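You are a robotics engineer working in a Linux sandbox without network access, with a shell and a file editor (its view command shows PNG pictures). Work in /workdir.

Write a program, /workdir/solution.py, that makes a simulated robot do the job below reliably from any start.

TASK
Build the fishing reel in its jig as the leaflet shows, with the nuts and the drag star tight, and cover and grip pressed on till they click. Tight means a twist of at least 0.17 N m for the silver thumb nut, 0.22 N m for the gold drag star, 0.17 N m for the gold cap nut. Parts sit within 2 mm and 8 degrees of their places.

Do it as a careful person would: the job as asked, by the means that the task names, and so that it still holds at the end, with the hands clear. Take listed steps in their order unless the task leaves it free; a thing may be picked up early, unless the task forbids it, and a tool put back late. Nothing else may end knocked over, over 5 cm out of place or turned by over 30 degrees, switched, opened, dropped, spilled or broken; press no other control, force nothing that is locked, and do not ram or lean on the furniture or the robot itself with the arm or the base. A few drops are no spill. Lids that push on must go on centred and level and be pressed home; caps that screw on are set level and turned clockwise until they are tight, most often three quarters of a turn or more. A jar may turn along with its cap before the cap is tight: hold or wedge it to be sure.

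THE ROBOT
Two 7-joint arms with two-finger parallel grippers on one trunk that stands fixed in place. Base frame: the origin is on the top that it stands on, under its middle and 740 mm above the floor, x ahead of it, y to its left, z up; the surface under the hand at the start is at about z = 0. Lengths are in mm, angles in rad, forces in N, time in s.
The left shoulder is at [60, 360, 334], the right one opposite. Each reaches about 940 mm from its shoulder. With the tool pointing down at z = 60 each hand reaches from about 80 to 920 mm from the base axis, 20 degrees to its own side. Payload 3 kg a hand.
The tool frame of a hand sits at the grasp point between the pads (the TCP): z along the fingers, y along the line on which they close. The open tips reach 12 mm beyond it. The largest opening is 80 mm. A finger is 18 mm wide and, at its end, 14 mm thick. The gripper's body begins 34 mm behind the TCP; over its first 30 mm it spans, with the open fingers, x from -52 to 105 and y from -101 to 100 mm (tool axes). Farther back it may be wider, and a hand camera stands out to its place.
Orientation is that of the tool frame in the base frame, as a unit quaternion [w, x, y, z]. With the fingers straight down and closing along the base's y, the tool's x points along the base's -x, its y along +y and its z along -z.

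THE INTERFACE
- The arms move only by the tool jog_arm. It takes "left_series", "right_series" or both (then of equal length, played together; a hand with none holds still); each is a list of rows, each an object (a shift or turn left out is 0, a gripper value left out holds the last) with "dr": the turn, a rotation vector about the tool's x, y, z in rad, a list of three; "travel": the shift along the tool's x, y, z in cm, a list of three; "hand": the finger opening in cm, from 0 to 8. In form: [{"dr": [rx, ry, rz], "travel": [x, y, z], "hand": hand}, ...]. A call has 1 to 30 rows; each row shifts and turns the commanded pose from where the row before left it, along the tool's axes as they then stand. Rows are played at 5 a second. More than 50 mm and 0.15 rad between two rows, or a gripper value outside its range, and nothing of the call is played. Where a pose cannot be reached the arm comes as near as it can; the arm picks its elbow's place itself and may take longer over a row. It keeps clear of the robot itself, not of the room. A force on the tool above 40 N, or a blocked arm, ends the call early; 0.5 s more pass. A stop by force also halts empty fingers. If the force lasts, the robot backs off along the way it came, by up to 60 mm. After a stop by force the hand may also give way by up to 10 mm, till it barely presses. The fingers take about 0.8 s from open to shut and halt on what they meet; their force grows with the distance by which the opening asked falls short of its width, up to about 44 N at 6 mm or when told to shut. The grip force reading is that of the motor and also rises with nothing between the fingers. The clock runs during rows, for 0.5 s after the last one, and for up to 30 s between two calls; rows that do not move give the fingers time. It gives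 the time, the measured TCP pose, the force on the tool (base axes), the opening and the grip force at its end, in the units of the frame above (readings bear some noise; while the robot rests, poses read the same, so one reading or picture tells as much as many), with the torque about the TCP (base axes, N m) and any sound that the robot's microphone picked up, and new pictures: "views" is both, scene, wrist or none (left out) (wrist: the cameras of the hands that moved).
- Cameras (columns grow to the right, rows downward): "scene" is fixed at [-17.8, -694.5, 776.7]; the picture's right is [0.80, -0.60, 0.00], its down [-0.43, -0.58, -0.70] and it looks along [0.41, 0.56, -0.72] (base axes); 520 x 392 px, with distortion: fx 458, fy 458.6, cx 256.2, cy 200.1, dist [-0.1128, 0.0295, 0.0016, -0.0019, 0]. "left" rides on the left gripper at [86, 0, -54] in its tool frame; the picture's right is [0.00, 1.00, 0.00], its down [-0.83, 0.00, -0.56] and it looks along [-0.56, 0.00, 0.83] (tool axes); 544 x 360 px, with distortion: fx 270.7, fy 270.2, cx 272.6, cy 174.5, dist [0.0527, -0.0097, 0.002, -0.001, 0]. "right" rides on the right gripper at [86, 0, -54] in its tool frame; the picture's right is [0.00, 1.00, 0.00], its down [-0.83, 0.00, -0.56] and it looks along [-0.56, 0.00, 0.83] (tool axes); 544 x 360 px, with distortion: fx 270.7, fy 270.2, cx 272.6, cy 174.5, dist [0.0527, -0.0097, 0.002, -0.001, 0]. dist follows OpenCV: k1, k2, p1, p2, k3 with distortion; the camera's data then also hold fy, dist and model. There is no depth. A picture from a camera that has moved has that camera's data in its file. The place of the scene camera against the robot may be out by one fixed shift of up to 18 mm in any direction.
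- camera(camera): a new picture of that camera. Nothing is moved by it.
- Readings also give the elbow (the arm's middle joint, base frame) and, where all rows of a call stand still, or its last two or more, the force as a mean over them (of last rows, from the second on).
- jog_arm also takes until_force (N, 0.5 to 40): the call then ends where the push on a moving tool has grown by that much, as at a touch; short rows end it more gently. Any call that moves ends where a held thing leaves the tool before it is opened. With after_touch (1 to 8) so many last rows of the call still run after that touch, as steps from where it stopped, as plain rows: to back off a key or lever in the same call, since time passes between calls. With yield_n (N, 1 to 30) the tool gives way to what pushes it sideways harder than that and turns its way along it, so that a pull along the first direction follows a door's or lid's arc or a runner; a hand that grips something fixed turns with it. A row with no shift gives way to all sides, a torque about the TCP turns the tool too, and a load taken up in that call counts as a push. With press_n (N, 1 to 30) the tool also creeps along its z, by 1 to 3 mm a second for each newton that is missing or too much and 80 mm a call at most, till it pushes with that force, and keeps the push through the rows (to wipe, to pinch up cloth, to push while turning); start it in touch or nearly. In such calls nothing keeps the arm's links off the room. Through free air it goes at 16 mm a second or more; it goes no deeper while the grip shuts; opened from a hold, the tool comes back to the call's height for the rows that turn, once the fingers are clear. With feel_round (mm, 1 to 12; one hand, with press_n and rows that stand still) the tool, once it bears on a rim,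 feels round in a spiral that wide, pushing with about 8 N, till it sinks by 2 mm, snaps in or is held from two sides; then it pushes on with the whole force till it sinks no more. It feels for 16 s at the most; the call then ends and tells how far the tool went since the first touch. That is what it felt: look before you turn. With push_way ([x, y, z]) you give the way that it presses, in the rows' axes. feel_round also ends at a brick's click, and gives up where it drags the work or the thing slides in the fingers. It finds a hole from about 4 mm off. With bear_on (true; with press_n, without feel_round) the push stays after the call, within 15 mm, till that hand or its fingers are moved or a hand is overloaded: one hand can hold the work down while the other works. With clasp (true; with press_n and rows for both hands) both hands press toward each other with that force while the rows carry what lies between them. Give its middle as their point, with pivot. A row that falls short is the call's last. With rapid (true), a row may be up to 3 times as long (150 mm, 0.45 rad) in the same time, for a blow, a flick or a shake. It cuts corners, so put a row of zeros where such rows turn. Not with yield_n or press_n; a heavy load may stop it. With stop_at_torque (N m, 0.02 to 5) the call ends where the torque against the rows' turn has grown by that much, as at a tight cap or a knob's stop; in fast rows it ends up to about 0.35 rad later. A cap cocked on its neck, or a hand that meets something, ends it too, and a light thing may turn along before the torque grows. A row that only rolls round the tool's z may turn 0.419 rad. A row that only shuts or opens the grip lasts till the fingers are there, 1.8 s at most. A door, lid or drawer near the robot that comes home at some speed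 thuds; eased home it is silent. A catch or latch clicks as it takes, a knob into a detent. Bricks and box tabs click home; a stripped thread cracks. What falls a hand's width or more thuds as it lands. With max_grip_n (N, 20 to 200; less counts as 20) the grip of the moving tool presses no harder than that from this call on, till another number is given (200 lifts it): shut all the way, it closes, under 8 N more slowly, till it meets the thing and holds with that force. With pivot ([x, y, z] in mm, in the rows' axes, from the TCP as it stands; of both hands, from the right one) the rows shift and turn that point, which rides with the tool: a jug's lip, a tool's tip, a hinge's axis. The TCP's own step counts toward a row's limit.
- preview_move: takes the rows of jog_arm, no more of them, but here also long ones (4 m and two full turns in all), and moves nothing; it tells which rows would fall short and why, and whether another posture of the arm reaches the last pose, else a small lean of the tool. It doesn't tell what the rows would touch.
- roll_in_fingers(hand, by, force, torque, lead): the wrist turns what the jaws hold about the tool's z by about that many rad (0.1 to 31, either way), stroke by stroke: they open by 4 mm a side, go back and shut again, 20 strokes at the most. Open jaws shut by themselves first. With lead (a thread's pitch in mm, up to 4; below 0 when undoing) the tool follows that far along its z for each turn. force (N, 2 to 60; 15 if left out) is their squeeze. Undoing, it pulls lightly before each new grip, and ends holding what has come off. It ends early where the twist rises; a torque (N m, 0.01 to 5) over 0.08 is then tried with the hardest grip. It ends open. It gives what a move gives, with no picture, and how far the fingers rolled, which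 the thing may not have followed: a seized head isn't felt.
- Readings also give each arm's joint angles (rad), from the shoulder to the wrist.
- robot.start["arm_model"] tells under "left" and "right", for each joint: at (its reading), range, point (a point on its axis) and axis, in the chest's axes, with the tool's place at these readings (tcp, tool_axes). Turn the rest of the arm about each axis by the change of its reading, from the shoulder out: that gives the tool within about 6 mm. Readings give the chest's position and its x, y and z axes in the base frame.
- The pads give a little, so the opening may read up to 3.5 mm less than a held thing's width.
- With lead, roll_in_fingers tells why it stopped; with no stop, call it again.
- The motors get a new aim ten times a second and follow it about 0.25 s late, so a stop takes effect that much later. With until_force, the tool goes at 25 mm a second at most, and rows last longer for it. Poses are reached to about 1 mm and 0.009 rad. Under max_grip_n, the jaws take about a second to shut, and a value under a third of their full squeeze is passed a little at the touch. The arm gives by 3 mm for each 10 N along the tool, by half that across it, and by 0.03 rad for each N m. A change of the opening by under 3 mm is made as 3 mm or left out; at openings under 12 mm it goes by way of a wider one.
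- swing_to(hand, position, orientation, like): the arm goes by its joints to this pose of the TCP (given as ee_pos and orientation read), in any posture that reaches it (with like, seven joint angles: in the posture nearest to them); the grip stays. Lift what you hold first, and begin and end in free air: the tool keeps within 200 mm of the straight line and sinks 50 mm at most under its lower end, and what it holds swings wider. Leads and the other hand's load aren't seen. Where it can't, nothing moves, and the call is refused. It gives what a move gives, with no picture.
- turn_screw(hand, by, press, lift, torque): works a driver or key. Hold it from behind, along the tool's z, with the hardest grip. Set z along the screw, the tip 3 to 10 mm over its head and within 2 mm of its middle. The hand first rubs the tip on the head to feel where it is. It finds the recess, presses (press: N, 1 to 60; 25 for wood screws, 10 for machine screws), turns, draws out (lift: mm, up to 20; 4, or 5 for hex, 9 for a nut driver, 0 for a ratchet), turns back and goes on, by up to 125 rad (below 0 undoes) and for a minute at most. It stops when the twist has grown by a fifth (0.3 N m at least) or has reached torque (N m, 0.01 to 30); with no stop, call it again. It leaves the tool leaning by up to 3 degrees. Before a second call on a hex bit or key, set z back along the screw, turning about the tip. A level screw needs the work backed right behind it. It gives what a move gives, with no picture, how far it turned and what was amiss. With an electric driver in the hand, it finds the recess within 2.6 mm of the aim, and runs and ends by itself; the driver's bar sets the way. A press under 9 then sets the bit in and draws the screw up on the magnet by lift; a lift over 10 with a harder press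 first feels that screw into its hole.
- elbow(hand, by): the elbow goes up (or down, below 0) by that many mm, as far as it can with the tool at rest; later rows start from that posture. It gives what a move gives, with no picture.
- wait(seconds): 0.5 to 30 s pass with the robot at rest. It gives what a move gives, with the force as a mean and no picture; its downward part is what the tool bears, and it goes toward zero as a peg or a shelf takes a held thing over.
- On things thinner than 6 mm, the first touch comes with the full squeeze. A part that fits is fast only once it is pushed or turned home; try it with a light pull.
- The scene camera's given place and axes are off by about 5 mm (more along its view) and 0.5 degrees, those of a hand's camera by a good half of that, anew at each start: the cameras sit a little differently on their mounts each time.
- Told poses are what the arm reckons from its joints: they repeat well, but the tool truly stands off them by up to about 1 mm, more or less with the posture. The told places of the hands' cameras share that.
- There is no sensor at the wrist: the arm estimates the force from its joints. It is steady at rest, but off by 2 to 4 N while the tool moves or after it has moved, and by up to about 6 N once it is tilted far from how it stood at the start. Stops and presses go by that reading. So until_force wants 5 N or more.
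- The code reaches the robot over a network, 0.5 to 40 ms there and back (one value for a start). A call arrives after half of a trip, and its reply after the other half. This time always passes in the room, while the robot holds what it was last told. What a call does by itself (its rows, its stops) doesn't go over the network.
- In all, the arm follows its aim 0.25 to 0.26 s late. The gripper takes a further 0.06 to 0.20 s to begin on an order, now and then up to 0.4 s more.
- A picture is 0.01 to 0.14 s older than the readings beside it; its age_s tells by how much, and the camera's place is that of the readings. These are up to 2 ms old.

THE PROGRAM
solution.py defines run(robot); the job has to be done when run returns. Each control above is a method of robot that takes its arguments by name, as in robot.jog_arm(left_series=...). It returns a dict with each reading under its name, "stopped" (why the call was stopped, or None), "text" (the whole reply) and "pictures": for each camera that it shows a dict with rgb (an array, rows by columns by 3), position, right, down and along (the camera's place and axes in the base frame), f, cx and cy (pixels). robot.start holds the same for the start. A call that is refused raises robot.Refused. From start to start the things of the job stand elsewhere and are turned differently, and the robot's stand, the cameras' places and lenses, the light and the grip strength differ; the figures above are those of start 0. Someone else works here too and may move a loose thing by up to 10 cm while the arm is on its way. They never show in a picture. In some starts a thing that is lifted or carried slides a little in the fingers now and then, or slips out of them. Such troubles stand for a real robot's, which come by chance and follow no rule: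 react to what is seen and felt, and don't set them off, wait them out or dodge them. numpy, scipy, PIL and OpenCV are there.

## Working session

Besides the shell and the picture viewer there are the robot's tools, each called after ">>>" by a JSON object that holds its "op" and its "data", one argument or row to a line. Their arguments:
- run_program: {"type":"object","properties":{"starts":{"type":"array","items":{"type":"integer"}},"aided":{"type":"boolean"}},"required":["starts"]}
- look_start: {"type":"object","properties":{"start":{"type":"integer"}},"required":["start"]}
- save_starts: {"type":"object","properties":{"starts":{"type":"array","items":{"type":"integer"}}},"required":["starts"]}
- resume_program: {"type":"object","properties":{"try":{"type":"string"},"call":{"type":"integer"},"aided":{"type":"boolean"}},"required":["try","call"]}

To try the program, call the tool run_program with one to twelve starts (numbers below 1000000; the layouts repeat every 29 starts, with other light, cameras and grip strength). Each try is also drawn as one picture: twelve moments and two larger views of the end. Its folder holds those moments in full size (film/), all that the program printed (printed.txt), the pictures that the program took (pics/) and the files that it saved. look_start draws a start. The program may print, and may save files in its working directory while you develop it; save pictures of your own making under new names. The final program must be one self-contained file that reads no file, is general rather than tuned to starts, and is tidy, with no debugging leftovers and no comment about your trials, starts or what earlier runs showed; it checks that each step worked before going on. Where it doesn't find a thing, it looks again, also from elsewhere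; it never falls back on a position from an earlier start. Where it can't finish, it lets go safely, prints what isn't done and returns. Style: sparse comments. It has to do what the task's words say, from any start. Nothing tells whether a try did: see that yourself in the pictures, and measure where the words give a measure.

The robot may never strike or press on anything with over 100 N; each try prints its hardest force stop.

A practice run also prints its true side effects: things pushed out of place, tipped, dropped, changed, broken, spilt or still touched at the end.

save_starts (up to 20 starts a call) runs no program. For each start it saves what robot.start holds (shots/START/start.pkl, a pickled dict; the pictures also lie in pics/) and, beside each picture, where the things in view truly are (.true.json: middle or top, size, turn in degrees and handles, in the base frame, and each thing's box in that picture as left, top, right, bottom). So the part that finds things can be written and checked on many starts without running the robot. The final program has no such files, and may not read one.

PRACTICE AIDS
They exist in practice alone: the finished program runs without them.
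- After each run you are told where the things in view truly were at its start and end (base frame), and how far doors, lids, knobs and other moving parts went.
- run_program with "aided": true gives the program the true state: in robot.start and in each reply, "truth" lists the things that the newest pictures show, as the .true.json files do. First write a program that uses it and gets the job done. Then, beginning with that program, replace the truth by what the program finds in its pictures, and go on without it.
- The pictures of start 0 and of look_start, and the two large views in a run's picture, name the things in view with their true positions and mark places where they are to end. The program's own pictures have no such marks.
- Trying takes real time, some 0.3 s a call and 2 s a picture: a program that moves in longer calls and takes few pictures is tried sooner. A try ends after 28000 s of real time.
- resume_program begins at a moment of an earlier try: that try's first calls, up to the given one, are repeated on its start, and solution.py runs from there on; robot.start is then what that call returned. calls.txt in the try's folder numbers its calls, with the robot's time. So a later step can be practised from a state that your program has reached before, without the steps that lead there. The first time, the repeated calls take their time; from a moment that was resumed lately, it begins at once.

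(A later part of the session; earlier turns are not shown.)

```bash
cd /workdir; cat dev/work.py
```

```text
class Fitting:
    """One step of the leaflet, and how far it has got."""

    def __init__(self, step, bench):
        self.step, self.kind, self.bench, self.room = step, step.kind, bench, bench.room
        self.planner = Planner(bench.arms, self.room)
        self.host = next(thing for thing in self.room.built if thing.kind == step.host)
        self.depth = step.entry - step.seat
        self.part = self.plan = self.twin = self.left_at = None
        self.fast, self.regrasps, self.regrips, self.patience = False, 0, 0, 24
        self.doubts, self.room.voids = [], []
        for arm in bench.arms:
            arm.shunned, arm.clicks, arm.daring = [], 0, 0

    @property
    def seat(self):
        at = apply(self.host.pose, np.array([*self.step.at, self.step.entry - self.host.pose[2, 3]]))
        return pose([*at[:2], self.step.seat]) @ spin(yaw_of(self.host.pose))

    def complete(self):
        trouble = None
        while self.patience > 0:
            self.patience -= 1
            try:
                if trouble:
                    self.recover()
                trouble = None
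                if self.left_at is None:
                    self.fetch()
                elif self.verify():
                    return
            except Trouble as cause:
                log("TROUBLE", cause)  #D
                trouble = cause
                for arm in self.bench.arms:
                    arm.daring = min(arm.daring + 7 * isinstance(cause, Cramped), 14)
        self.recover()
        raise trouble or Trouble(f"the {self.kind} does not go into its place")

    def recover(self):
        """Get the hands empty and clear."""
        for arm in self.bench.arms:
            arm.call("wait", seconds=1.0)
            part, slipped = arm.load, arm.lost_load
            if slipped or (arm.shut and not part):
                arm.let_go(0)
            arm.withdraw()
            if slipped and self.left_at is None:
                self.bench.missing.append(part.kind)
                self.bench.look_round(arm.tool[:3, 3])
            elif arm.load:
                self.left_at = None
                self.set_down(arm)

    def fetch(self):
        """Bring the part to its place, or else to one where it can be taken better."""
        loose = [part for part in self.room.parts if part.kind == self.kind]
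        if not loose:
            self.patience -= 3
            return self.bench.search(self.kind)
        part = self.part = self.part if self.part in loose else loose[0]
        views = self.bench.inspect(part)
        if not views:
            self.bench.look_round(part.middle)
            return self.room.voids.append(part.middle)
        for view in views: note(view, "inspect", [part])  #D
        t0 = time.process_time()  #D
        plan, direct = self.choose(part)
        if not plan or not direct and self.regrasps and part.pose[2, :3] @ usual_down(self.kind) < -0.99:
            for other in self.hindrances(part):
                seen = self.bench.inspect(other)
                shift = seen and self.rest_plan(other)
                log("hindrance", other.kind, other.middle, bool(shift))  #D
                if shift:
                    part, plan, views = other, shift, seen
                    break
        if not plan:
            raise Cramped(f"the {self.kind} cannot be taken hold of")
        log("plan", part.kind, part.middle, np.degrees(tilt_of(part.pose)), off_truth(part), direct, plan.cost, plan.arm.hand, "drop", plan.drop, "hold", plan.hold[:3, 3], "lean", np.degrees(np.arcsin(plan.hold[2, 0])), "cpu", time.process_time() - t0)  #D
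        self.pick(part, plan, views)
        if direct:
            self.plan, self.twin = plan, inv(self.seat) @ plan.goal
            self.mount()
        else:
            self.set_down(plan.arm)

    def choose(self, part):
        """A plan, and whether it ends on the reel. What must go on level is taken there only from a level rest."""
        screw = self.step.finish == "screw"
        if tilt_of(part.pose) < 0.05 or self.regrasps > 2 or not (screw or self.kind == "head plate"):
            goals = self.seat @ twins(self.kind, 36 if screw else None)
            roll = (2 if self.kind in SPINS else 1.2) * STROKE * screw
            plan = self.planner.plan(part, goals, self.step.lean, self.step.drop, self.depth + 20, roll, 9 + 3 * self.regrasps)
            if plan:
                return plan, True
        return self.rest_plan(part), False

    def rest_plan(self, part):
        for down in downs_of(part):
            goals, prices = self.planner.rest_goals(part, down)
            plan = len(goals) and self.planner.plan(part, goals, drop=3, prices=prices)
            if plan:
                return plan

    def hindrances(self, part):
        """The loose parts that lie where the hand would go if the bench were clear, the worst first."""
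        others, self.room.parts = [p for p in self.room.parts if p is not part], [part]
        plan, direct = self.choose(part)
        self.room.parts += others
        if not plan:
            return []
        tools = np.array([plan.pick, shifted(plan.goal @ plan.hold, Z * plan.drop)][:1 + direct])
        room = {other: self.room.hand_room(tools, plan.gap, other.points)[0].min() for other in others}
        return sorted([other for other in others if room[other] < 4], key=room.get)

    def pick(self, part, plan, earlier):
        arm, part.pose = plan.arm, plan.pick @ inv(plan.hold)
        arm.grip(plan.gap)
        views = self.bench.stereo(arm, shifted(plan.pick, Z * HOVER), plan.pick_joints, part.middle, [part])
        before, (fit, shown) = self.bench.shown(part, earlier)[0], self.bench.shown(part, views[-1:])
        doubted = sum(np.linalg.norm(part.middle - place) < 5 for place in self.doubts)
        log("  there?", before, fit, shown, vanished(part, views[-1:]), doubted)  #D
        if shown > 0.3 and doubted < int(fit < 0.5 * before) + vanished(part, views[-1:]):
            note(views[-1], "moved", [part])  #D
            self.doubts.append(part.middle)
            raise Trouble(f"the {part.kind} seems to have been moved")
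        self.bench.review(views, part)
        self.bench.shown(part, earlier + views)
        before = part.middle  #D
        settle(part, earlier + views, self.room, [0.8] * len(earlier) + [0.08] * len(views))
        log("  pick shift", part.middle - before, "tilt", np.degrees(tilt_of(part.pose)), off_truth(part), "q", quality(part, views), [sharpness(part.shape, part.pose, [v]) for v in earlier + views])  #D
        for view in views: note(view, "pick", [part])  #D
        arm.shunned.append(plan.pick_joints)
        arm.take(part, plan.hold, plan.width)
        arm.shunned.pop()
        arm.move(shifted(arm.aim, Z * HOVER), step=12)
        arm.withdraw()

    def set_down(self, arm):
        part, (goal, q) = arm.load, self.planner.put_down(arm)
        arm.hover_over(goal @ inv(arm.load_pose), q, 25)
        arm.has_slid(arm.look())
        tool, height = goal @ inv(arm.load_pose), arm.aim[2, 3]
        arm.move(pose([*tool[:2, 3], height], tool[:3, :3]), shifted(tool, Z * 10), until_force=12)
        arm.jog(shifted(tool, -Z * 2), step=2, until_force=6)
        log("  set down", goal[:3, 3], arm.tool[2, 3] - tool[2, 3])  #D
        part.pose, self.regrasps = goal, self.regrasps + 1
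        self.room.parts.append(part)
        arm.let_go(height)

    def find_host(self, views, stiffness=0.7):
        """Fit the reel to these pictures: it has some play in its jig, and turns a little when a thread is tightened."""
        room, host, arm = self.room, self.host, self.plan.arm
        group = [host] if host.kind == "crank" else room.built
        body = [thing for thing in group if thing is host or thing is not self.part and thing.kind not in ("star", "crank")]
        before = host.pose  #D
        for view in views:
            held = [Thing(self.kind, view.tool @ arm.load_pose)] if arm.load else []
            view.screen(held + [thing for thing in room.built if thing.middle[2] > host.pose[2, 3] and thing not in body])
        shape, place = Assembly(body, host.pose), host.pose
        spread, reaches = (1, 1, 0.5, 0.001, 0.001, 0.03), (3, 2, 1.5, 1.5)
        if host.kind == "tail plate":
            jig = refine(room.jig.shape, room.jig.pose, views, (1, 1, 0.5, 0.001, 0.001, 0.003), reaches, 0.08)
            place, room.jig.pose = jig @ inv(room.jig.pose) @ place, jig
        fits = [refine(shape, place @ spin(deg(angle)), views, spread, reaches, 0.08) for angle in (0, -3, 3, -6, 6)]
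        marks = [sharpness(shape, fit, views) - stiffness * abs(yaw_of(fit @ inv(place))) for fit in fits]
        if max(marks) < 0.14:
            self.patience -= 6
            raise Trouble("the reel does not stand in its jig as it should")
        change = refine(shape, fits[np.argmax(marks)], views, spread, reaches[2:], 0.08) @ inv(host.pose)
        for thing in group:
            thing.pose = change @ thing.pose
        log("  host", host.kind, host.pose[:3, 3] - before[:3, 3], np.degrees(rotvec(host.pose[:3, :3] @ before[:3, :3].T)), marks, "yaw", np.degrees(yaw_of(host.pose)), off_truth(host))  #D
        for view in views: note(view, "host", body)  #D

    def mount(self):
        arm, clear = self.plan.arm, self.depth + self.step.clear
        hover, q = arm.lowest_hover(self.seat @ self.twin @ inv(arm.load_pose), self.plan.place_joints, clear + 17)
        views = self.bench.stereo(arm, hover, q, self.seat[:3, 3] + Z * self.depth, [self.host, self.room.jig])
        self.left_at, self.fast = clear, False
        arm.has_slid(views[-1])
        self.find_host(views)
        for _ in range(3):
            tool = self.seat @ self.twin @ inv(arm.load_pose)
            over = pose([*tool[:2, 3], max(arm.aim[2, 3], tool[2, 3] + clear)], tool[:3, :3])
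            arm.move(over, shifted(tool, Z * clear), step=5, until_force=10)
            if not arm.has_slid(arm.look()):
                break
        self.insert()

    def insert(self):
        """Lower the held part onto its seat, feeling for the way in where it bears on a rim, and make it fast."""
        arm, finish, part = self.plan.arm, self.step.finish, self.part
        tool, clear = self.seat @ self.twin @ inv(arm.load_pose), self.depth + self.step.clear
        release = 0 if finish else max(self.plan.drop, 3)
        inside = tool[2, 3] + max(self.depth - 1.5, release + 1.5)
        for _ in range(4):
            if arm.lower(tool[2, 3] + release) or arm.tool[2, 3] < inside or not arm.feel(tool[:2, 3]):
                break
        log("  inserted", arm.tool[:3, 3] - tool[:3, 3], "drop", self.plan.drop, "inside", inside - tool[2, 3])  #D
        if arm.tool[2, 3] > inside + 2.5 * (finish == "screw"):
            raise Trouble(f"the {self.kind} does not go in")
        *aside, self.left_at = (arm.tool - tool)[:3, 3]
        arm.load, part.pose, self.fast = None, shifted(self.seat @ self.twin, np.array([*aside, 0])), False
        self.room.built.append(part)
        self.fast = arm.screw(part, self.plan.hold, self.plan.width) if finish == "screw" else not finish
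        arm.let_go(tool[2, 3] + clear + 17)
        if finish == "click":
            arm.press(self.seat[:3, 3] + Z * part.shape.high[2], 24 * (self.kind == "cover"))
            self.fast = arm.clicks > 0

    def locate(self, views):
        """Where close pictures show the part on its seat or over it, and whether it is over it."""
        part, arm = self.part, self.plan.arm
        self.room.remove(part)
        part.pose = self.seat
        self.room.built.append(part)
        for slope in (50, 35):
            views += self.bench.scout.look_at(part.middle, 160, views, slope, None if len(views) > 1 else [arm], [part])
        if not views:
            raise Trouble(f"the {self.kind} cannot be looked at")
        views = views[-2:]
        self.find_host(views, 0.1 if self.step.finish == "screw" else 0.7)
        part.pose = self.seat
        self.bench.shown(part, views)
        turns = spin(deg(np.arange(0, 72, 3) if self.kind == "star" else np.zeros(1)))
        places = shifted(part.pose @ turns, np.arange(0, min(self.left_at + 12, self.depth + 8), 1.5)[:, None, None] * Z)
        evidence, most, shown = tally(part.shape, places.reshape(-1, 4, 4), views).reshape(3, len(places), -1)
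        scores = evidence / np.maximum(most, 1) * np.minimum(shown, 1)
        places, tilt = places[np.arange(len(places)), scores.argmax(1)], 0.06 if self.kind == "crank" else 0.02
        fits = [refine(part.shape, places[k], views, (0.7, 0.7, 0.5, tilt, tilt, 0.03), (3, 2, 1.5))
                for k in (0, *(2 + np.argsort(-scores.max(1)[2:])[:4]))]
        fits = fits[:1] + [fit for fit in fits[1:] if fit[2, 3] > self.step.seat + 3]
        marks = np.array([likeness(self.kind, fit, views) for fit in fits])
        best = (marks - 0.05 * (np.arange(len(fits)) > 0)).argmax()
        log("  check", [f[2, 3] - self.step.seat for f in fits], marks, best, fits[best][:3, 3] - self.seat[:3, 3], "true", off_truth(Thing(self.kind, fits[best])))  #D
        for view in views: note(view, "check", [Thing(self.kind, fits[best])])  #D
        proud = self.step.finish == "screw" and fits[best][2, 3] > self.step.seat + 1
        return fits[best] if marks[best] > 0.33 else None, best > 0 or proud

    def verify(self):
        """Whether the part is home; if it is not, go on with it from where it is."""
        part, views = self.part, []
        place, hanging = self.locate(views)
        if place is None:
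            place, hanging = self.locate(views)
        if place is None:
            self.left_at = None
            if self.strayed() or not self.fast:
                return False
            self.bench.keep(part, self.room.built)
            place, hanging = part.pose, False
        out_of_reach = place[2, 3] - self.step.seat < self.plan.drop - 1 or self.regrips > 2
        if (self.fast and out_of_reach) if hanging else (self.fast or not self.step.finish):
            if self.kind in ("star", "crank"):
                part.pose = pose(self.seat[:3, 3]) @ spin(yaw_of(place))
            if self.kind == "head plate":
                self.room.built[-1] = Thing("frame", part.pose)
            return True
        self.regrip(place)
        return False

    def strayed(self):
        """Count the part as missing; whether it then turns up near the reel."""
        self.bench.lose(self.part)
        self.room.voids.append(self.part.middle)
        known = list(self.room.parts)
        self.bench.look_round(self.part.middle)
        return any(self.bench.inspect(part) for part in list(self.room.parts) if part.kind == self.kind and part not in known)

    def regrip(self, place):
        arm, part, self.regrips = self.plan.arm, self.part, self.regrips + 1
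        if self.kind == "star":
            self.twin = spin(-(yaw_of(self.seat @ self.twin @ inv(place)) % STROKE)) @ self.twin
        part.pose = shifted(self.seat @ self.twin, place[:3, 3] - self.seat[:3, 3])
        arm.grip(self.plan.width + 7)
        arm.hover_over(part.pose @ self.plan.hold, self.plan.place_joints, 35)
        arm.take(part, self.plan.hold, self.plan.width)
        self.insert()


def make_bench(robot):
    room, readings = Room(), dict(robot.start)
    left, right = (Hand(robot, readings, hand, room) for hand in ("left", "right"))
    left.other, right.other = right, left
    return Bench([left, right], room)


def retire(arm):
    """Let go of anything that is still held, as low as possible, and take the hand away."""
    with suppress(Trouble):
        if arm.load:
            arm.lower(15)
    with suppress(Trouble):
        if arm.load or arm.shut:
            arm.let_go(0)
        arm.withdraw()
        arm.park()


def run(robot):
    bench, todo = make_bench(robot), list(STEPS)
    try:
        bench.learn()
        while todo:
            Fitting(todo[0], bench).complete()
            todo.pop(0)
        print("The reel is built.")
    except Exception as trouble:
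        print(f"Stopped: {trouble}. Not fitted: {', '.join(step.kind for step in todo)}.")
    for arm in bench.arms:
        retire(arm)
```

```bash
cd /workdir; cat dev/steps.py dev/parts.py dev/grasp.py
```

```text
# A line along which the pads may close on a part, and the directions from which they may do so.
Site = namedtuple("Site", "at width low high azimuths cost", defaults=((0,), 0.0))
AROUND, ACROSS, LENGTHWISE = tuple(range(0, 360, 20)), (0, 180), (70, 90, 110, 250, 270, 290)
SITES = {
    "bush": [Site((0, 0), 22, 6.7, 16)],
    "spool": [Site((0, 0), 6.2, 72, 91), Site((0, 0), 71, 65, 67, cost=3)],
    "pillar": [Site((0, 0), 13, 40, 64)],
    "foot": [Site((0, 0), 57, 40, 64, ACROSS), *(Site(at, 13, 44, 64, AROUND, 4) for at in TUBES)],
    "head plate": [Site(SHAFT, 12, 25, 57, LENGTHWISE), Site(SHAFT, 12, 25, 57, AROUND, 3)],
    "nut": [Site((0, 0), 25, 4, 14)],
    "gear": [Site((0, 0), 34, 0, 10)],
    "pinion": [Site((0, 0), 13.6, 0, 12)],
    "black washer": [Site((0, 0), 30, 0, 2.5)],
    "steel washer": [Site((0, 0), 30, 0, 3)],
    "sleeve": [Site((0, 0), 18, 2, 17)],
    "cover": [Site((0, 0), 43, 5, 25, ACROSS), Site((0, 0), 43, 5, 25, (20, 160, 200, 340), 1),
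              Site((7.5, 0), 57, 5, 25, LENGTHWISE, 4)],
    "star": [Site((7, 0), 52, 2, 10.7, ACROSS)],
    "crank": [*(Site((x, 0), 18, 0, 8, ACROSS, abs(x - 14) / 15) for x in (14, 0, 32)), Site(PIN, 5.6, 10, 29, AROUND, 9)],
    "cap": [Site((0, 0), 24.8, 0, 10.3)],
    "grip": [Site((0, 0), 26.8, 8, 28)],
}
SPINS = {"foot": 1, "head plate": 1, "cover": 1, "crank": 1, "star": 5}
REVERSIBLE = ("pillar", "foot", "gear", "pinion", "black washer", "steel washer")

# The leaflet's steps. Heights of the part's underside over the bench: where it ends, and where it meets its host's rim.
# It comes down from `clear` mm over that rim, with the hand leaning by about `lean`, and may fall the last `drop` mm.
Step = namedtuple("Step", "kind host at seat entry lean drop finish clear", defaults=(0, 0, None, 8))
STEPS = [
    Step("bush", "tail plate", (0, 0), 21, 27.5, -8),
    Step("spool", "tail plate", (0, 0), 24.3, 37, 15),
    Step("foot", "tail plate", (polar(44, 30)[0], 0), 27.6, 97.5, 60, 50),
    *(Step("pillar", "tail plate", at, 27.6, 111, 15, 25) for at in LONG_RODS),
    Step("head plate", "tail plate", (0, 0), 91.7, 111, 15, clear=12),
    *(Step("nut", "frame", at, 101.7, 111, finish="screw") for at in LONG_RODS),
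    Step("pinion", "frame", (0, 0), 101.7, 116, 30, 3),
    Step("gear", "frame", SHAFT, 101.7, 150, 30, 20),
    Step("black washer", "frame", SHAFT, 111.7, 150, 30, 15),
    Step("steel washer", "frame", SHAFT, 114.2, 150, 30, 15),
    Step("black washer", "frame", SHAFT, 117, 150, 30, 15),
    Step("sleeve", "frame", SHAFT, 119.5, 150, 30, 10),
    Step("cover", "frame", SHAFT, 101.7, 116, 15, finish="click"),
    Step("star", "frame", SHAFT, 137, 150, finish="screw"),
    Step("crank", "frame", SHAFT, 150.7, 157.7, 15, clear=15),
    Step("cap", "frame", SHAFT, 158.7, 167.4, finish="screw"),
    Step("grip", "crank", PIN, 158.7, 180.2, finish="click"),
]

# Pitch, and the squeeze at which the pads slip on the part at nearly twice the twist that it needs.
THREADS = {"nut": (1.0, 44), "star": (1.25, 32), "cap": (1.0, 44)}


def usual_down(kind):
    return X if kind == "foot" else -Z


@cache
def twins(kind, spins=None):
    """The turns of a part's own frame that leave it looking the same."""
    turns = spin(np.linspace(0, TURN, spins or SPINS.get(kind, 36), endpoint=False))
    flip = pose(Z * shape_of(kind).high[2], turn(X * np.pi))
    return np.vstack([turns, flip @ turns]) if kind in REVERSIBLE else turns
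def polar(r, angle):
    return r * np.cos(deg(angle)), r * np.sin(deg(angle))


LONG_RODS, SHORT_RODS = [polar(44, 110), polar(44, -110)], [polar(44, 30), polar(44, -30)]
SHAFT, PIN, TUBES = (-25.0, 0.0), (62.0, 0.0), [(0.0, 22.0), (0.0, -22.0)]
STAR_ARMS = [hull(circle(3.6, 9, 0), circle(4.3, 22.7, 0)) @ turn(Z * a)[:2, :2].T for a in deg(np.arange(0, 360, 72))]


def bore(top, at=(0.0, 0.0), radius=3.1, chamfer=1.5):
    return lathe(None, (radius + chamfer, 0), (radius, chamfer), (radius, top - chamfer), (radius + chamfer, top), at=at)


HEAD_PLATE = [rod(BLACK, 52, 0, 10), rod(GOLD, 52, 4, 6), rod(SILVER, 6, 10, 59, SHAFT),
              prism(SILVER, oblong(7.8, 5.8, *SHAFT), 59, 66), rod(SILVER, 2.8, 66, 75, SHAFT)]
TAIL_PLATE = [rod(BLACK, 51.8, 18, 27), rod(None, 7.8, 20, 27), *(rod(SILVER, 2.7, 27, 110, at) for at in LONG_RODS),
              *(rod(SILVER, 2.7, 27, 97.5, at) for at in SHORT_RODS)]
SOLIDS = {
    "bush": [lathe(GOLD, (7.3, 0), (7.3, 6.7), (11, 6.7), (11, 16)), lathe(None, (3.3, 0), (3.3, 14.3), (5, 16))],
    "spool": [lathe(SILVER, (3, 0), (3, 5.2), (35.5, 5.2), (35.5, 7.2), (28.7, 10.2), (28.7, 61.5), (35.5, 65), (35.5, 67)),
              rod(BRAID, 28.7, 10.2, 61.5), lathe(None, (28.3, 62.7), (34, 67)),
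              lathe(SILVER, (7.2, 62.7), (7.2, 71.8), (3.1, 71.8), (3.1, 91.5))],
    "pillar": [rod(SILVER, 6.5, 0, 64), bore(64)],
    "foot": [*(rod(SILVER, 6.5, 0, 64, at) for at in TUBES), prism(SILVER, oblong(5, 44, 3), 20, 44),
             prism(SILVER, oblong(12, 20, 11), 24, 40), prism(SILVER, oblong(3.5, 91.5, 17.7), 23, 41),
             *(bore(64, at) for at in TUBES)],
    "head plate": [*HEAD_PLATE, *(rod(None, 2.9, 0, 10, at) for at in LONG_RODS + SHORT_RODS + [(0, 0)])],
    "frame": [*HEAD_PLATE, *(rod(SILVER, 2.7, 10, 18.5, at) for at in LONG_RODS), rod(SILVER, 3.1, 10, 24),
              *(rod(None, 2.9, 6, 10, at) for at in SHORT_RODS)],
    "tail plate": TAIL_PLATE,
    "nut": [lathe(SILVER, (7, 0), (7, 4), (12.6, 4), (12.6, 14)), rod(None, 2.7, 0, 14)],
    "gear": [rod(GOLD, 16.7, 0, 10), bore(10, radius=6.2, chamfer=1)],
    "pinion": [rod(SILVER, 6.5, 0, 12), bore(12, radius=3.2, chamfer=1)],
    "black washer": [rod(BLACK, 15, 0, 2.5), rod(None, 6.1, 0, 2.5)],
    "steel washer": [rod(SILVER, 15, 0, 3), rod(None, 6.3, 0, 3)],
    "sleeve": [lathe(SILVER, (15, 0), (15, 2), (9, 2), (9, 17)), rod(None, 6, 0, 17)],
    "cover": [prism(BLACK, hull(circle(21.4), circle(11.2, 25)), 0, 25), prism(None, hull(circle(19), circle(9, 25)), 0, 22),
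              rod(None, 9.4, 0, 25)],
    "star": [rod(GOLD, 10.4, 0, 11.7), *(prism(GOLD, arm, 2, 10.7) for arm in STAR_ARMS), rod(None, 5.8, 0, 12)],
    "crank": [prism(SILVER, hull(circle(9, -15), circle(9, *PIN)), 0, 8), prism(None, oblong(8.3, 6.3), 0, 8),
              rod(SILVER, 2.8, 8, 29.5, PIN)],
    "cap": [lathe(GOLD, (12.4, 0), (12.4, 10.3), (9.2, 14)), rod(None, 3, 0, 10)],
    "grip": [lathe(BLACK, (7.5, 0), (7.5, 5), (11, 5), (13.4, 8), (13.4, 19.6), (12, 19.6), (12, 21.5), (13.4, 21.5),
                   (13.4, 28), (9.4, 32)), rod(None, 3.1, 0, 24)],
    "jig": [prism(WOOD, hull(*(circle(6, x, y) for x in (-66.5, 66.5) for y in (-66.5, 66.5))), 0, 18),
            *TAIL_PLATE, *(rod(SILVER, 6.1, 18, 24.3, polar(59, a)) for a in (45, 135, 225, 315))],
    "left board": [prism(WOOD, oblong(220, 320), 0, 10), prism(WOOD, oblong(8, 16, -61, 100), 10, 33),
                   rod(WOOD, 10, 10, 18, (-70, -125)), rod(WOOD, 11, 10, 24, (55, 110)),
                   *(rod(WOOD, 2.4, 10, 22, at) for at in ((-72, -60.5), (-72, -5.5), (-78, 78), (-78, 122)))],
    "right board": [prism(WOOD, oblong(220, 320), 0, 10), *(prism(WOOD, oblong(26, 8, 68, y), 10, 18) for y in (-100, -64)),
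                    *(lathe(WOOD, (10, 10), (10, 18), (4.5, 18), (4.5, 22), at=(-5, y)) for y in (125, 55, -15)),
                    rod(WOOD, 2.5, 10, 15, (-75, 125))],
    "post": [rod(BLACK, 51, 0, 75), prism(BLACK, oblong(112, 60, 20), 75, 108), prism(BLACK, oblong(90, 64, -55), 100, 250)],
    "pole": [prism(BLACK, oblong(170, 110, -115), 250, 950)],
    "arm base": [prism(OTHER, hull(circle(72), oblong(26, 192, -8), oblong(2, 136, -140)), 0, 27),
                 prism(OTHER, hull(circle(66), oblong(40, 160, -30), oblong(2, 130, -140)), 27, 80)],
    "leaflet": [prism(OTHER, np.array([[0.0, 0], [193, 0], [134, 265]]), -210, 210)],
}

SEATS = {"pillar": (0, [(-72, -60.5, 10), (-72, -5.5, 10)]), "steel washer": (1, [(-5, 55, 18)]),
         "black washer": (1, [(-5, 125, 18), (-5, -15, 18)])}
LARGE = ["spool", "head plate", "foot", "crank", "cover", "star"]
SMALL = ["bush", "gear", "cap", "pillar", "pillar", "nut", "nut", "pinion", "steel washer", "sleeve",
         "black washer", "black washer", "grip"]


@cache
def shape_of(kind):
    coarse = {"post": 3.0, "pole": 9.0, "arm base": 3.0, "leaflet": 4.0, "left board": 1.0, "right board": 1.0}
    return Shape(*SOLIDS[kind], cell=coarse.get(kind, 0.5), detail=500 if kind in ("jig", *coarse) else 90)
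# How far the hand moves with a sideways push on a thread, in mm for each newton.
GIVE = np.array([0.1, 0.1, 0])


class Hand(Arm):
    """An arm, and what it does with its fingers."""

    def close_on(self, kind, width, force=GENTLE):
        self.grip(0, force)
        if not -3.5 < self.gap - width < 2:
            raise Trouble(f"the {kind} is not held as it should be")

    def take(self, part, hold, width):
        """Come down on the part and grip it."""
        tool = part.pose @ hold
        self.move(shifted(tool, Z * 30), shifted(tool, Z * 12), until_force=12)
        self.jog(tool, step=3, until_force=8)
        if self.tool[2, 3] - tool[2, 3] > 2.5:
            raise Trouble(f"something is in the way at the {part.kind}")
        self.close_on(part.kind, width)
        log("  gap", self.gap, width, self.read("finger_force"), (inv(tool) @ self.tool)[:3, 3], self.read("contact_force"))  #D
        self.room.remove(part)
        held = inv(self.tool) @ part.pose
        self.load, self.load_gap, self.load_down = part, self.gap, -tool[2, :3]
        self.load_pose = self.load_seen = shifted(held, Y * (inv(hold)[1, 3] - held[1, 3]))
        view = self.look()
        if part.kind == "head plate":
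            view.screen([])
            turned = turned_to_holes(view.tool @ self.load_pose, [view], SHAFT, np.arange(-15, 15.1, 0.5))
            log("  holes", np.degrees(yaw_of(turned @ inv(view.tool @ self.load_pose))))  #D
            self.load_pose = self.load_seen = inv(view.tool) @ turned
        self.load_seen = self.sight_load(view, np.outer([-2, -1, 1, 2], Z), 0)

    def sight_load(self, view, shifts, doubt):
        """Where the picture shows the load: as last seen, or after one of the shifts."""
        shape, spread, reaches = self.load.shape, (0.5, 0.3, 1, 0.003, 0.04, 0.003), (3, 2, 1.5, 1.5)
        view.screen([])
        guesses = view.tool @ shifted(self.load_seen, shifts)
        guesses = [view.tool @ self.load_seen, *guesses[np.argsort(-total(shape, guesses, [view]))[:3]]]
        fits = [refine(shape, guess, [view], spread, reaches, 0.01, axes=view.tool) for guess in guesses]
        marks = [likeness(self.load.kind, fit, [view]) - doubt * (k > 0) for k, fit in enumerate(fits)]
        DEV["marks"] = marks  #D
        return inv(view.tool) @ fits[np.argmax(marks)]

    def has_slid(self, view):
        """Whether the picture shows the load to have slid between the pads, as by its weight; if so, follow it."""
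        shape, ways = self.load.shape, unit(np.array([self.load_down, -view.tool[2, :3]]) * [1, 0, 1])
        seen = self.sight_load(view, np.vstack([np.outer(np.arange(2, 13), way) for way in ways]), 0.1)
        before, now = (apply(view.tool @ place, shape.corners) for place in (self.load_seen, seen))
        shift, pixels = (np.linalg.norm(d, axis=1).mean() for d in (now - before, view.project(now) - view.project(before)))
        log("   held", (now - before).mean(0) @ view.tool[:3, :3], "px", pixels, DEV["marks"], "true", off_truth(Thing(self.load.kind, view.tool @ self.load_pose), view.tool))  #D
        note(view, "held", [Thing(self.load.kind, view.tool @ seen)])  #D
        if shift < 2 or pixels < 3:
            return False
        log("   SLID")  #D
        self.load_pose, self.load_seen = seen @ inv(self.load_seen) @ self.load_pose, seen
        return True

    def let_go(self, height):
        """Open the fingers a little, and rise to the height."""
        self.load = None
        self.grip(max(self.gap + 7, 13))
        self.jog(shifted(self.aim, Z * max(10, height - self.aim[2, 3])), step=12, until_force=15)

    def withdraw(self):
        rises = np.arange(0, 151, 30)
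        rise = rises[(np.minimum(self.tool_room(shifted(self.tool, rises[:, None] * Z)), 13) - rises / 100).argmax()]
        if rise:
            self.jog(shifted(self.aim, Z * rise), step=10, until_force=15)

    def lowest_hover(self, tool, q, rise):
        """The lowest free place over the tool pose, and the posture for it."""
        tools = shifted(tool, (rise + np.arange(0, 130, 8.0))[:, None] * Z)
        joints, slack = self.chain.solve(tools, q, rounds=20)
        ok = (self.free_room(joints, self.other.home) > 12) & (slack > 0.03)
        best = ok.argmax() if ok.any() else max((slack > 0.03).sum() - 1, 0)
        return tools[best], joints[best]

    def hover_over(self, tool, q, rise):
        hover, q = self.lowest_hover(tool, q, rise)
        self.other.park()
        self.travel(q, hover)

    def lower(self, height):
        """Go straight down; False if the load bears on something before."""
        for _ in range(12):
            reply = self.jog(shifted(self.aim, Z * (height - self.aim[2, 3])), step=2, until_force=8)  #D-reply
            level = self.tool[2, 3]
            log("   lower", level - height, self.read("contact_force"), bool(reply["stopped"]), heard(reply))  #D
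            if level < height + 1:
                return True
            self.jog(shifted(self.aim, Z * (level - 2.5 - self.aim[2, 3])), step=1.25)
            if self.tool[2, 3] > level - 1:
                break
        return False

    def feel(self, centre):
        """Bear lightly on the rim and circle outward until the load sinks."""
        level, angles = self.tool[2, 3], np.sqrt(np.arange(20, 1000, 14.0))
        spiral = centre + np.c_[np.cos(angles), np.sin(angles)] * angles[:, None] * 0.1
        for arc in np.array_split(spiral, len(spiral) // 3):
            self.jog(*pose(np.c_[arc, np.full(len(arc), level - 2.2)], self.aim[:3, :3]))
            if self.tool[2, 3] < level - 1.1:
                log("   felt", self.tool[:2, 3] - centre, self.read("contact_force"))  #D
                self.jog(pose([*self.tool[:2, 3], level - 2.2], self.aim[:3, :3]))
                return True
        log("   felt nothing")  #D
        self.jog(pose([*centre, level - 1], self.aim[:3, :3]), step=1)
        return False

    def press(self, top, gap):
        """Push on the point with upright fingertips until it clicks."""
        tool = pose(top + Z * 12, align(self.aim[:3, 2], -Z) @ self.aim[:3, :3])
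        self.grip(gap)
        self.hover_over(tool, self.joints, 30)
        self.move(shifted(tool, Z * 12), until_force=10)
        self.jog(tool, step=3, until_force=7)
        pushes = 0
        for _ in range(20):
            reply = self.jog(shifted(self.aim, -Z))
            log("   press", self.tool[:3, 3] - tool[:3, 3], self.read("contact_force"), heard(reply), reply["stopped"])  #D
            pushes += self.clicks > 0
            if pushes > 2 or reply["stopped"] or self.read("contact_force")[2] > 33:
                break
        self.jog(shifted(self.aim, Z * 45), step=10)

    def leeway(self, part, hold, gap):
        """The angles, clockwise round the part, between which the open hand is free to turn."""
        angles = deg(np.arange(-216, 217, 8))
        q, slack = self.chain.rolled(self.joints, angles)
        free = (slack > 0.45) & (self.link_room(q, self.other.joints) > 2)
        free &= self.room.hand_room(part.pose @ spin(-angles) @ hold, gap, self.room.points([part]))[0] > 3
        spans = ndimage.label(free | (np.abs(angles - STROKE / 2) < STROKE / 2 + 0.01))[0]
        angles = angles[spans == spans[len(angles) // 2]]
        return max(angles[0], angles[-1] - 3 * STROKE), angles[-1]

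    def roll(self, part, hold, start, end, pace, **options):
        """Turn round the part from one (angle, height) to another; returns where it ended, and whether by a stop."""
        angles, heights = np.linspace(start, end, int(abs(end[0] - start[0]) / pace) + 2)[1:].T
        arc = shifted(part.pose @ spin(-angles) @ hold, Z * heights[:, None])
        pivot = (inv(hold)[:3, 3] * [1, 1, 0]).tolist()
        stopped = bool(self.jog(*arc, twist=0.45, pivot=pivot, rapid=pace > 0.15, **options)["stopped"])
        return np.array([end[0] + yaw_of(arc[-1] @ inv(self.tool)), end[1]]), stopped

    def wrench(self, part, hold, start, end):
        """Turn a star in short pushes; it is tight when its arms begin to roll out from between the pads."""
        gap, stages = self.gap, np.linspace(start, end, int((end[0] - start[0]) / 0.145) + 2)
        for last, stage in zip(stages, stages[1:]):
            at = self.roll(part, hold, last, stage, 0.15)[0]
            log("    push", np.degrees(at[0]), self.gap, self.read("finger_force"), self.read("torque")[2])  #D
            if self.gap < gap - 1.1:
                return at, True
        return at, False

    def grip_anew(self, part, hold, start, end, width, force):
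        """Open, turn back and grip again. A sideways push while it grips shows where the thread's axis really is."""
        pushes = self.read("contact_force")
        self.grip(1.3 * width)
        pushes -= self.read("contact_force")
        part.pose = shifted(part.pose, pushes * GIVE)
        if self.roll(part, hold, start, end, 0.42)[1] or self.link_room(self.joints, self.other.joints)[0] < -15:
            raise Trouble(f"the hand cannot turn round the {part.kind}")
        self.aim, idle = shifted(self.aim, (self.tool - self.aim)[:3, 3] / 2), self.read("contact_force")
        self.close_on(part.kind, width, force)
        part.pose = shifted(part.pose, (self.read("contact_force") - idle) * GIVE)
        DEV["side"] = pushes[:2], (self.read("contact_force") - idle)[:2]  #D

    def screw(self, part, hold, width):
        """Run the part down its thread in quick strokes, then tighten it till the pads slip. Returns whether that was felt."""
        (pitch, force), (low, high) = THREADS[part.kind], self.leeway(part, hold, 1.3 * width)
        lead, first, at = pitch / TURN, part.pose, np.array([0, (self.tool - part.pose @ hold)[2, 3]])
        needed, turned, stops = TURN * (6 if at[1] > 4.5 * pitch else at[1] / pitch - 0.7), 0.0, 0
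        log("  screw", np.degrees([low, high]), at[1], self.joints)  #D
        while turned < needed + TURN * (3 if stops < 5 else 0.4):
            easy = max(needed - 0.3 * TURN - turned, 0)
            start = np.array([low + ((turned - low + 0.05) % STROKE - 0.1) * (part.kind in SPINS), lead * max(needed - turned, 0)])
            end = start + max(min(high - start[0], easy if easy > 0.1 else STROKE), 0.3) * np.array([1, -lead - 0.2])
            self.grip_anew(part, hold, at, start, width, GENTLE if easy > 0.1 else force)
            if np.linalg.norm((part.pose - first)[:3, 3]) > 5:
                raise Trouble(f"the {part.kind} does not keep to its axis")
            if easy > 0.1:
                at, stopped = self.roll(part, hold, start, end, 0.42)
            elif part.kind in SPINS:
                at, stopped = self.wrench(part, hold, start, end)
                if stopped:
                    log("   tight at", (turned + at[0] - start[0]) / TURN, peek(self, part.kind, True))  #D
                    return True
            else:
                at, stopped = self.roll(part, hold, start, end, 0.13, **({"stop_at_torque": 0.28} if stops < 3 else {}))
                stops += stopped or stops >= 3
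            turned += max(at[0] - start[0], 0.02)
            log("   stroke", np.degrees(start[0]), np.degrees(at[0] - start[0]), stopped, turned / TURN, self.gap, self.read("finger_force"), DEV["side"], (part.pose - first)[:2, 3], self.read("torque")[2], (self.tool - part.pose @ hold)[2, 3], peek(self, part.kind, easy <= 0.1 or turned < 5))  #D
        return stops >= 3
```

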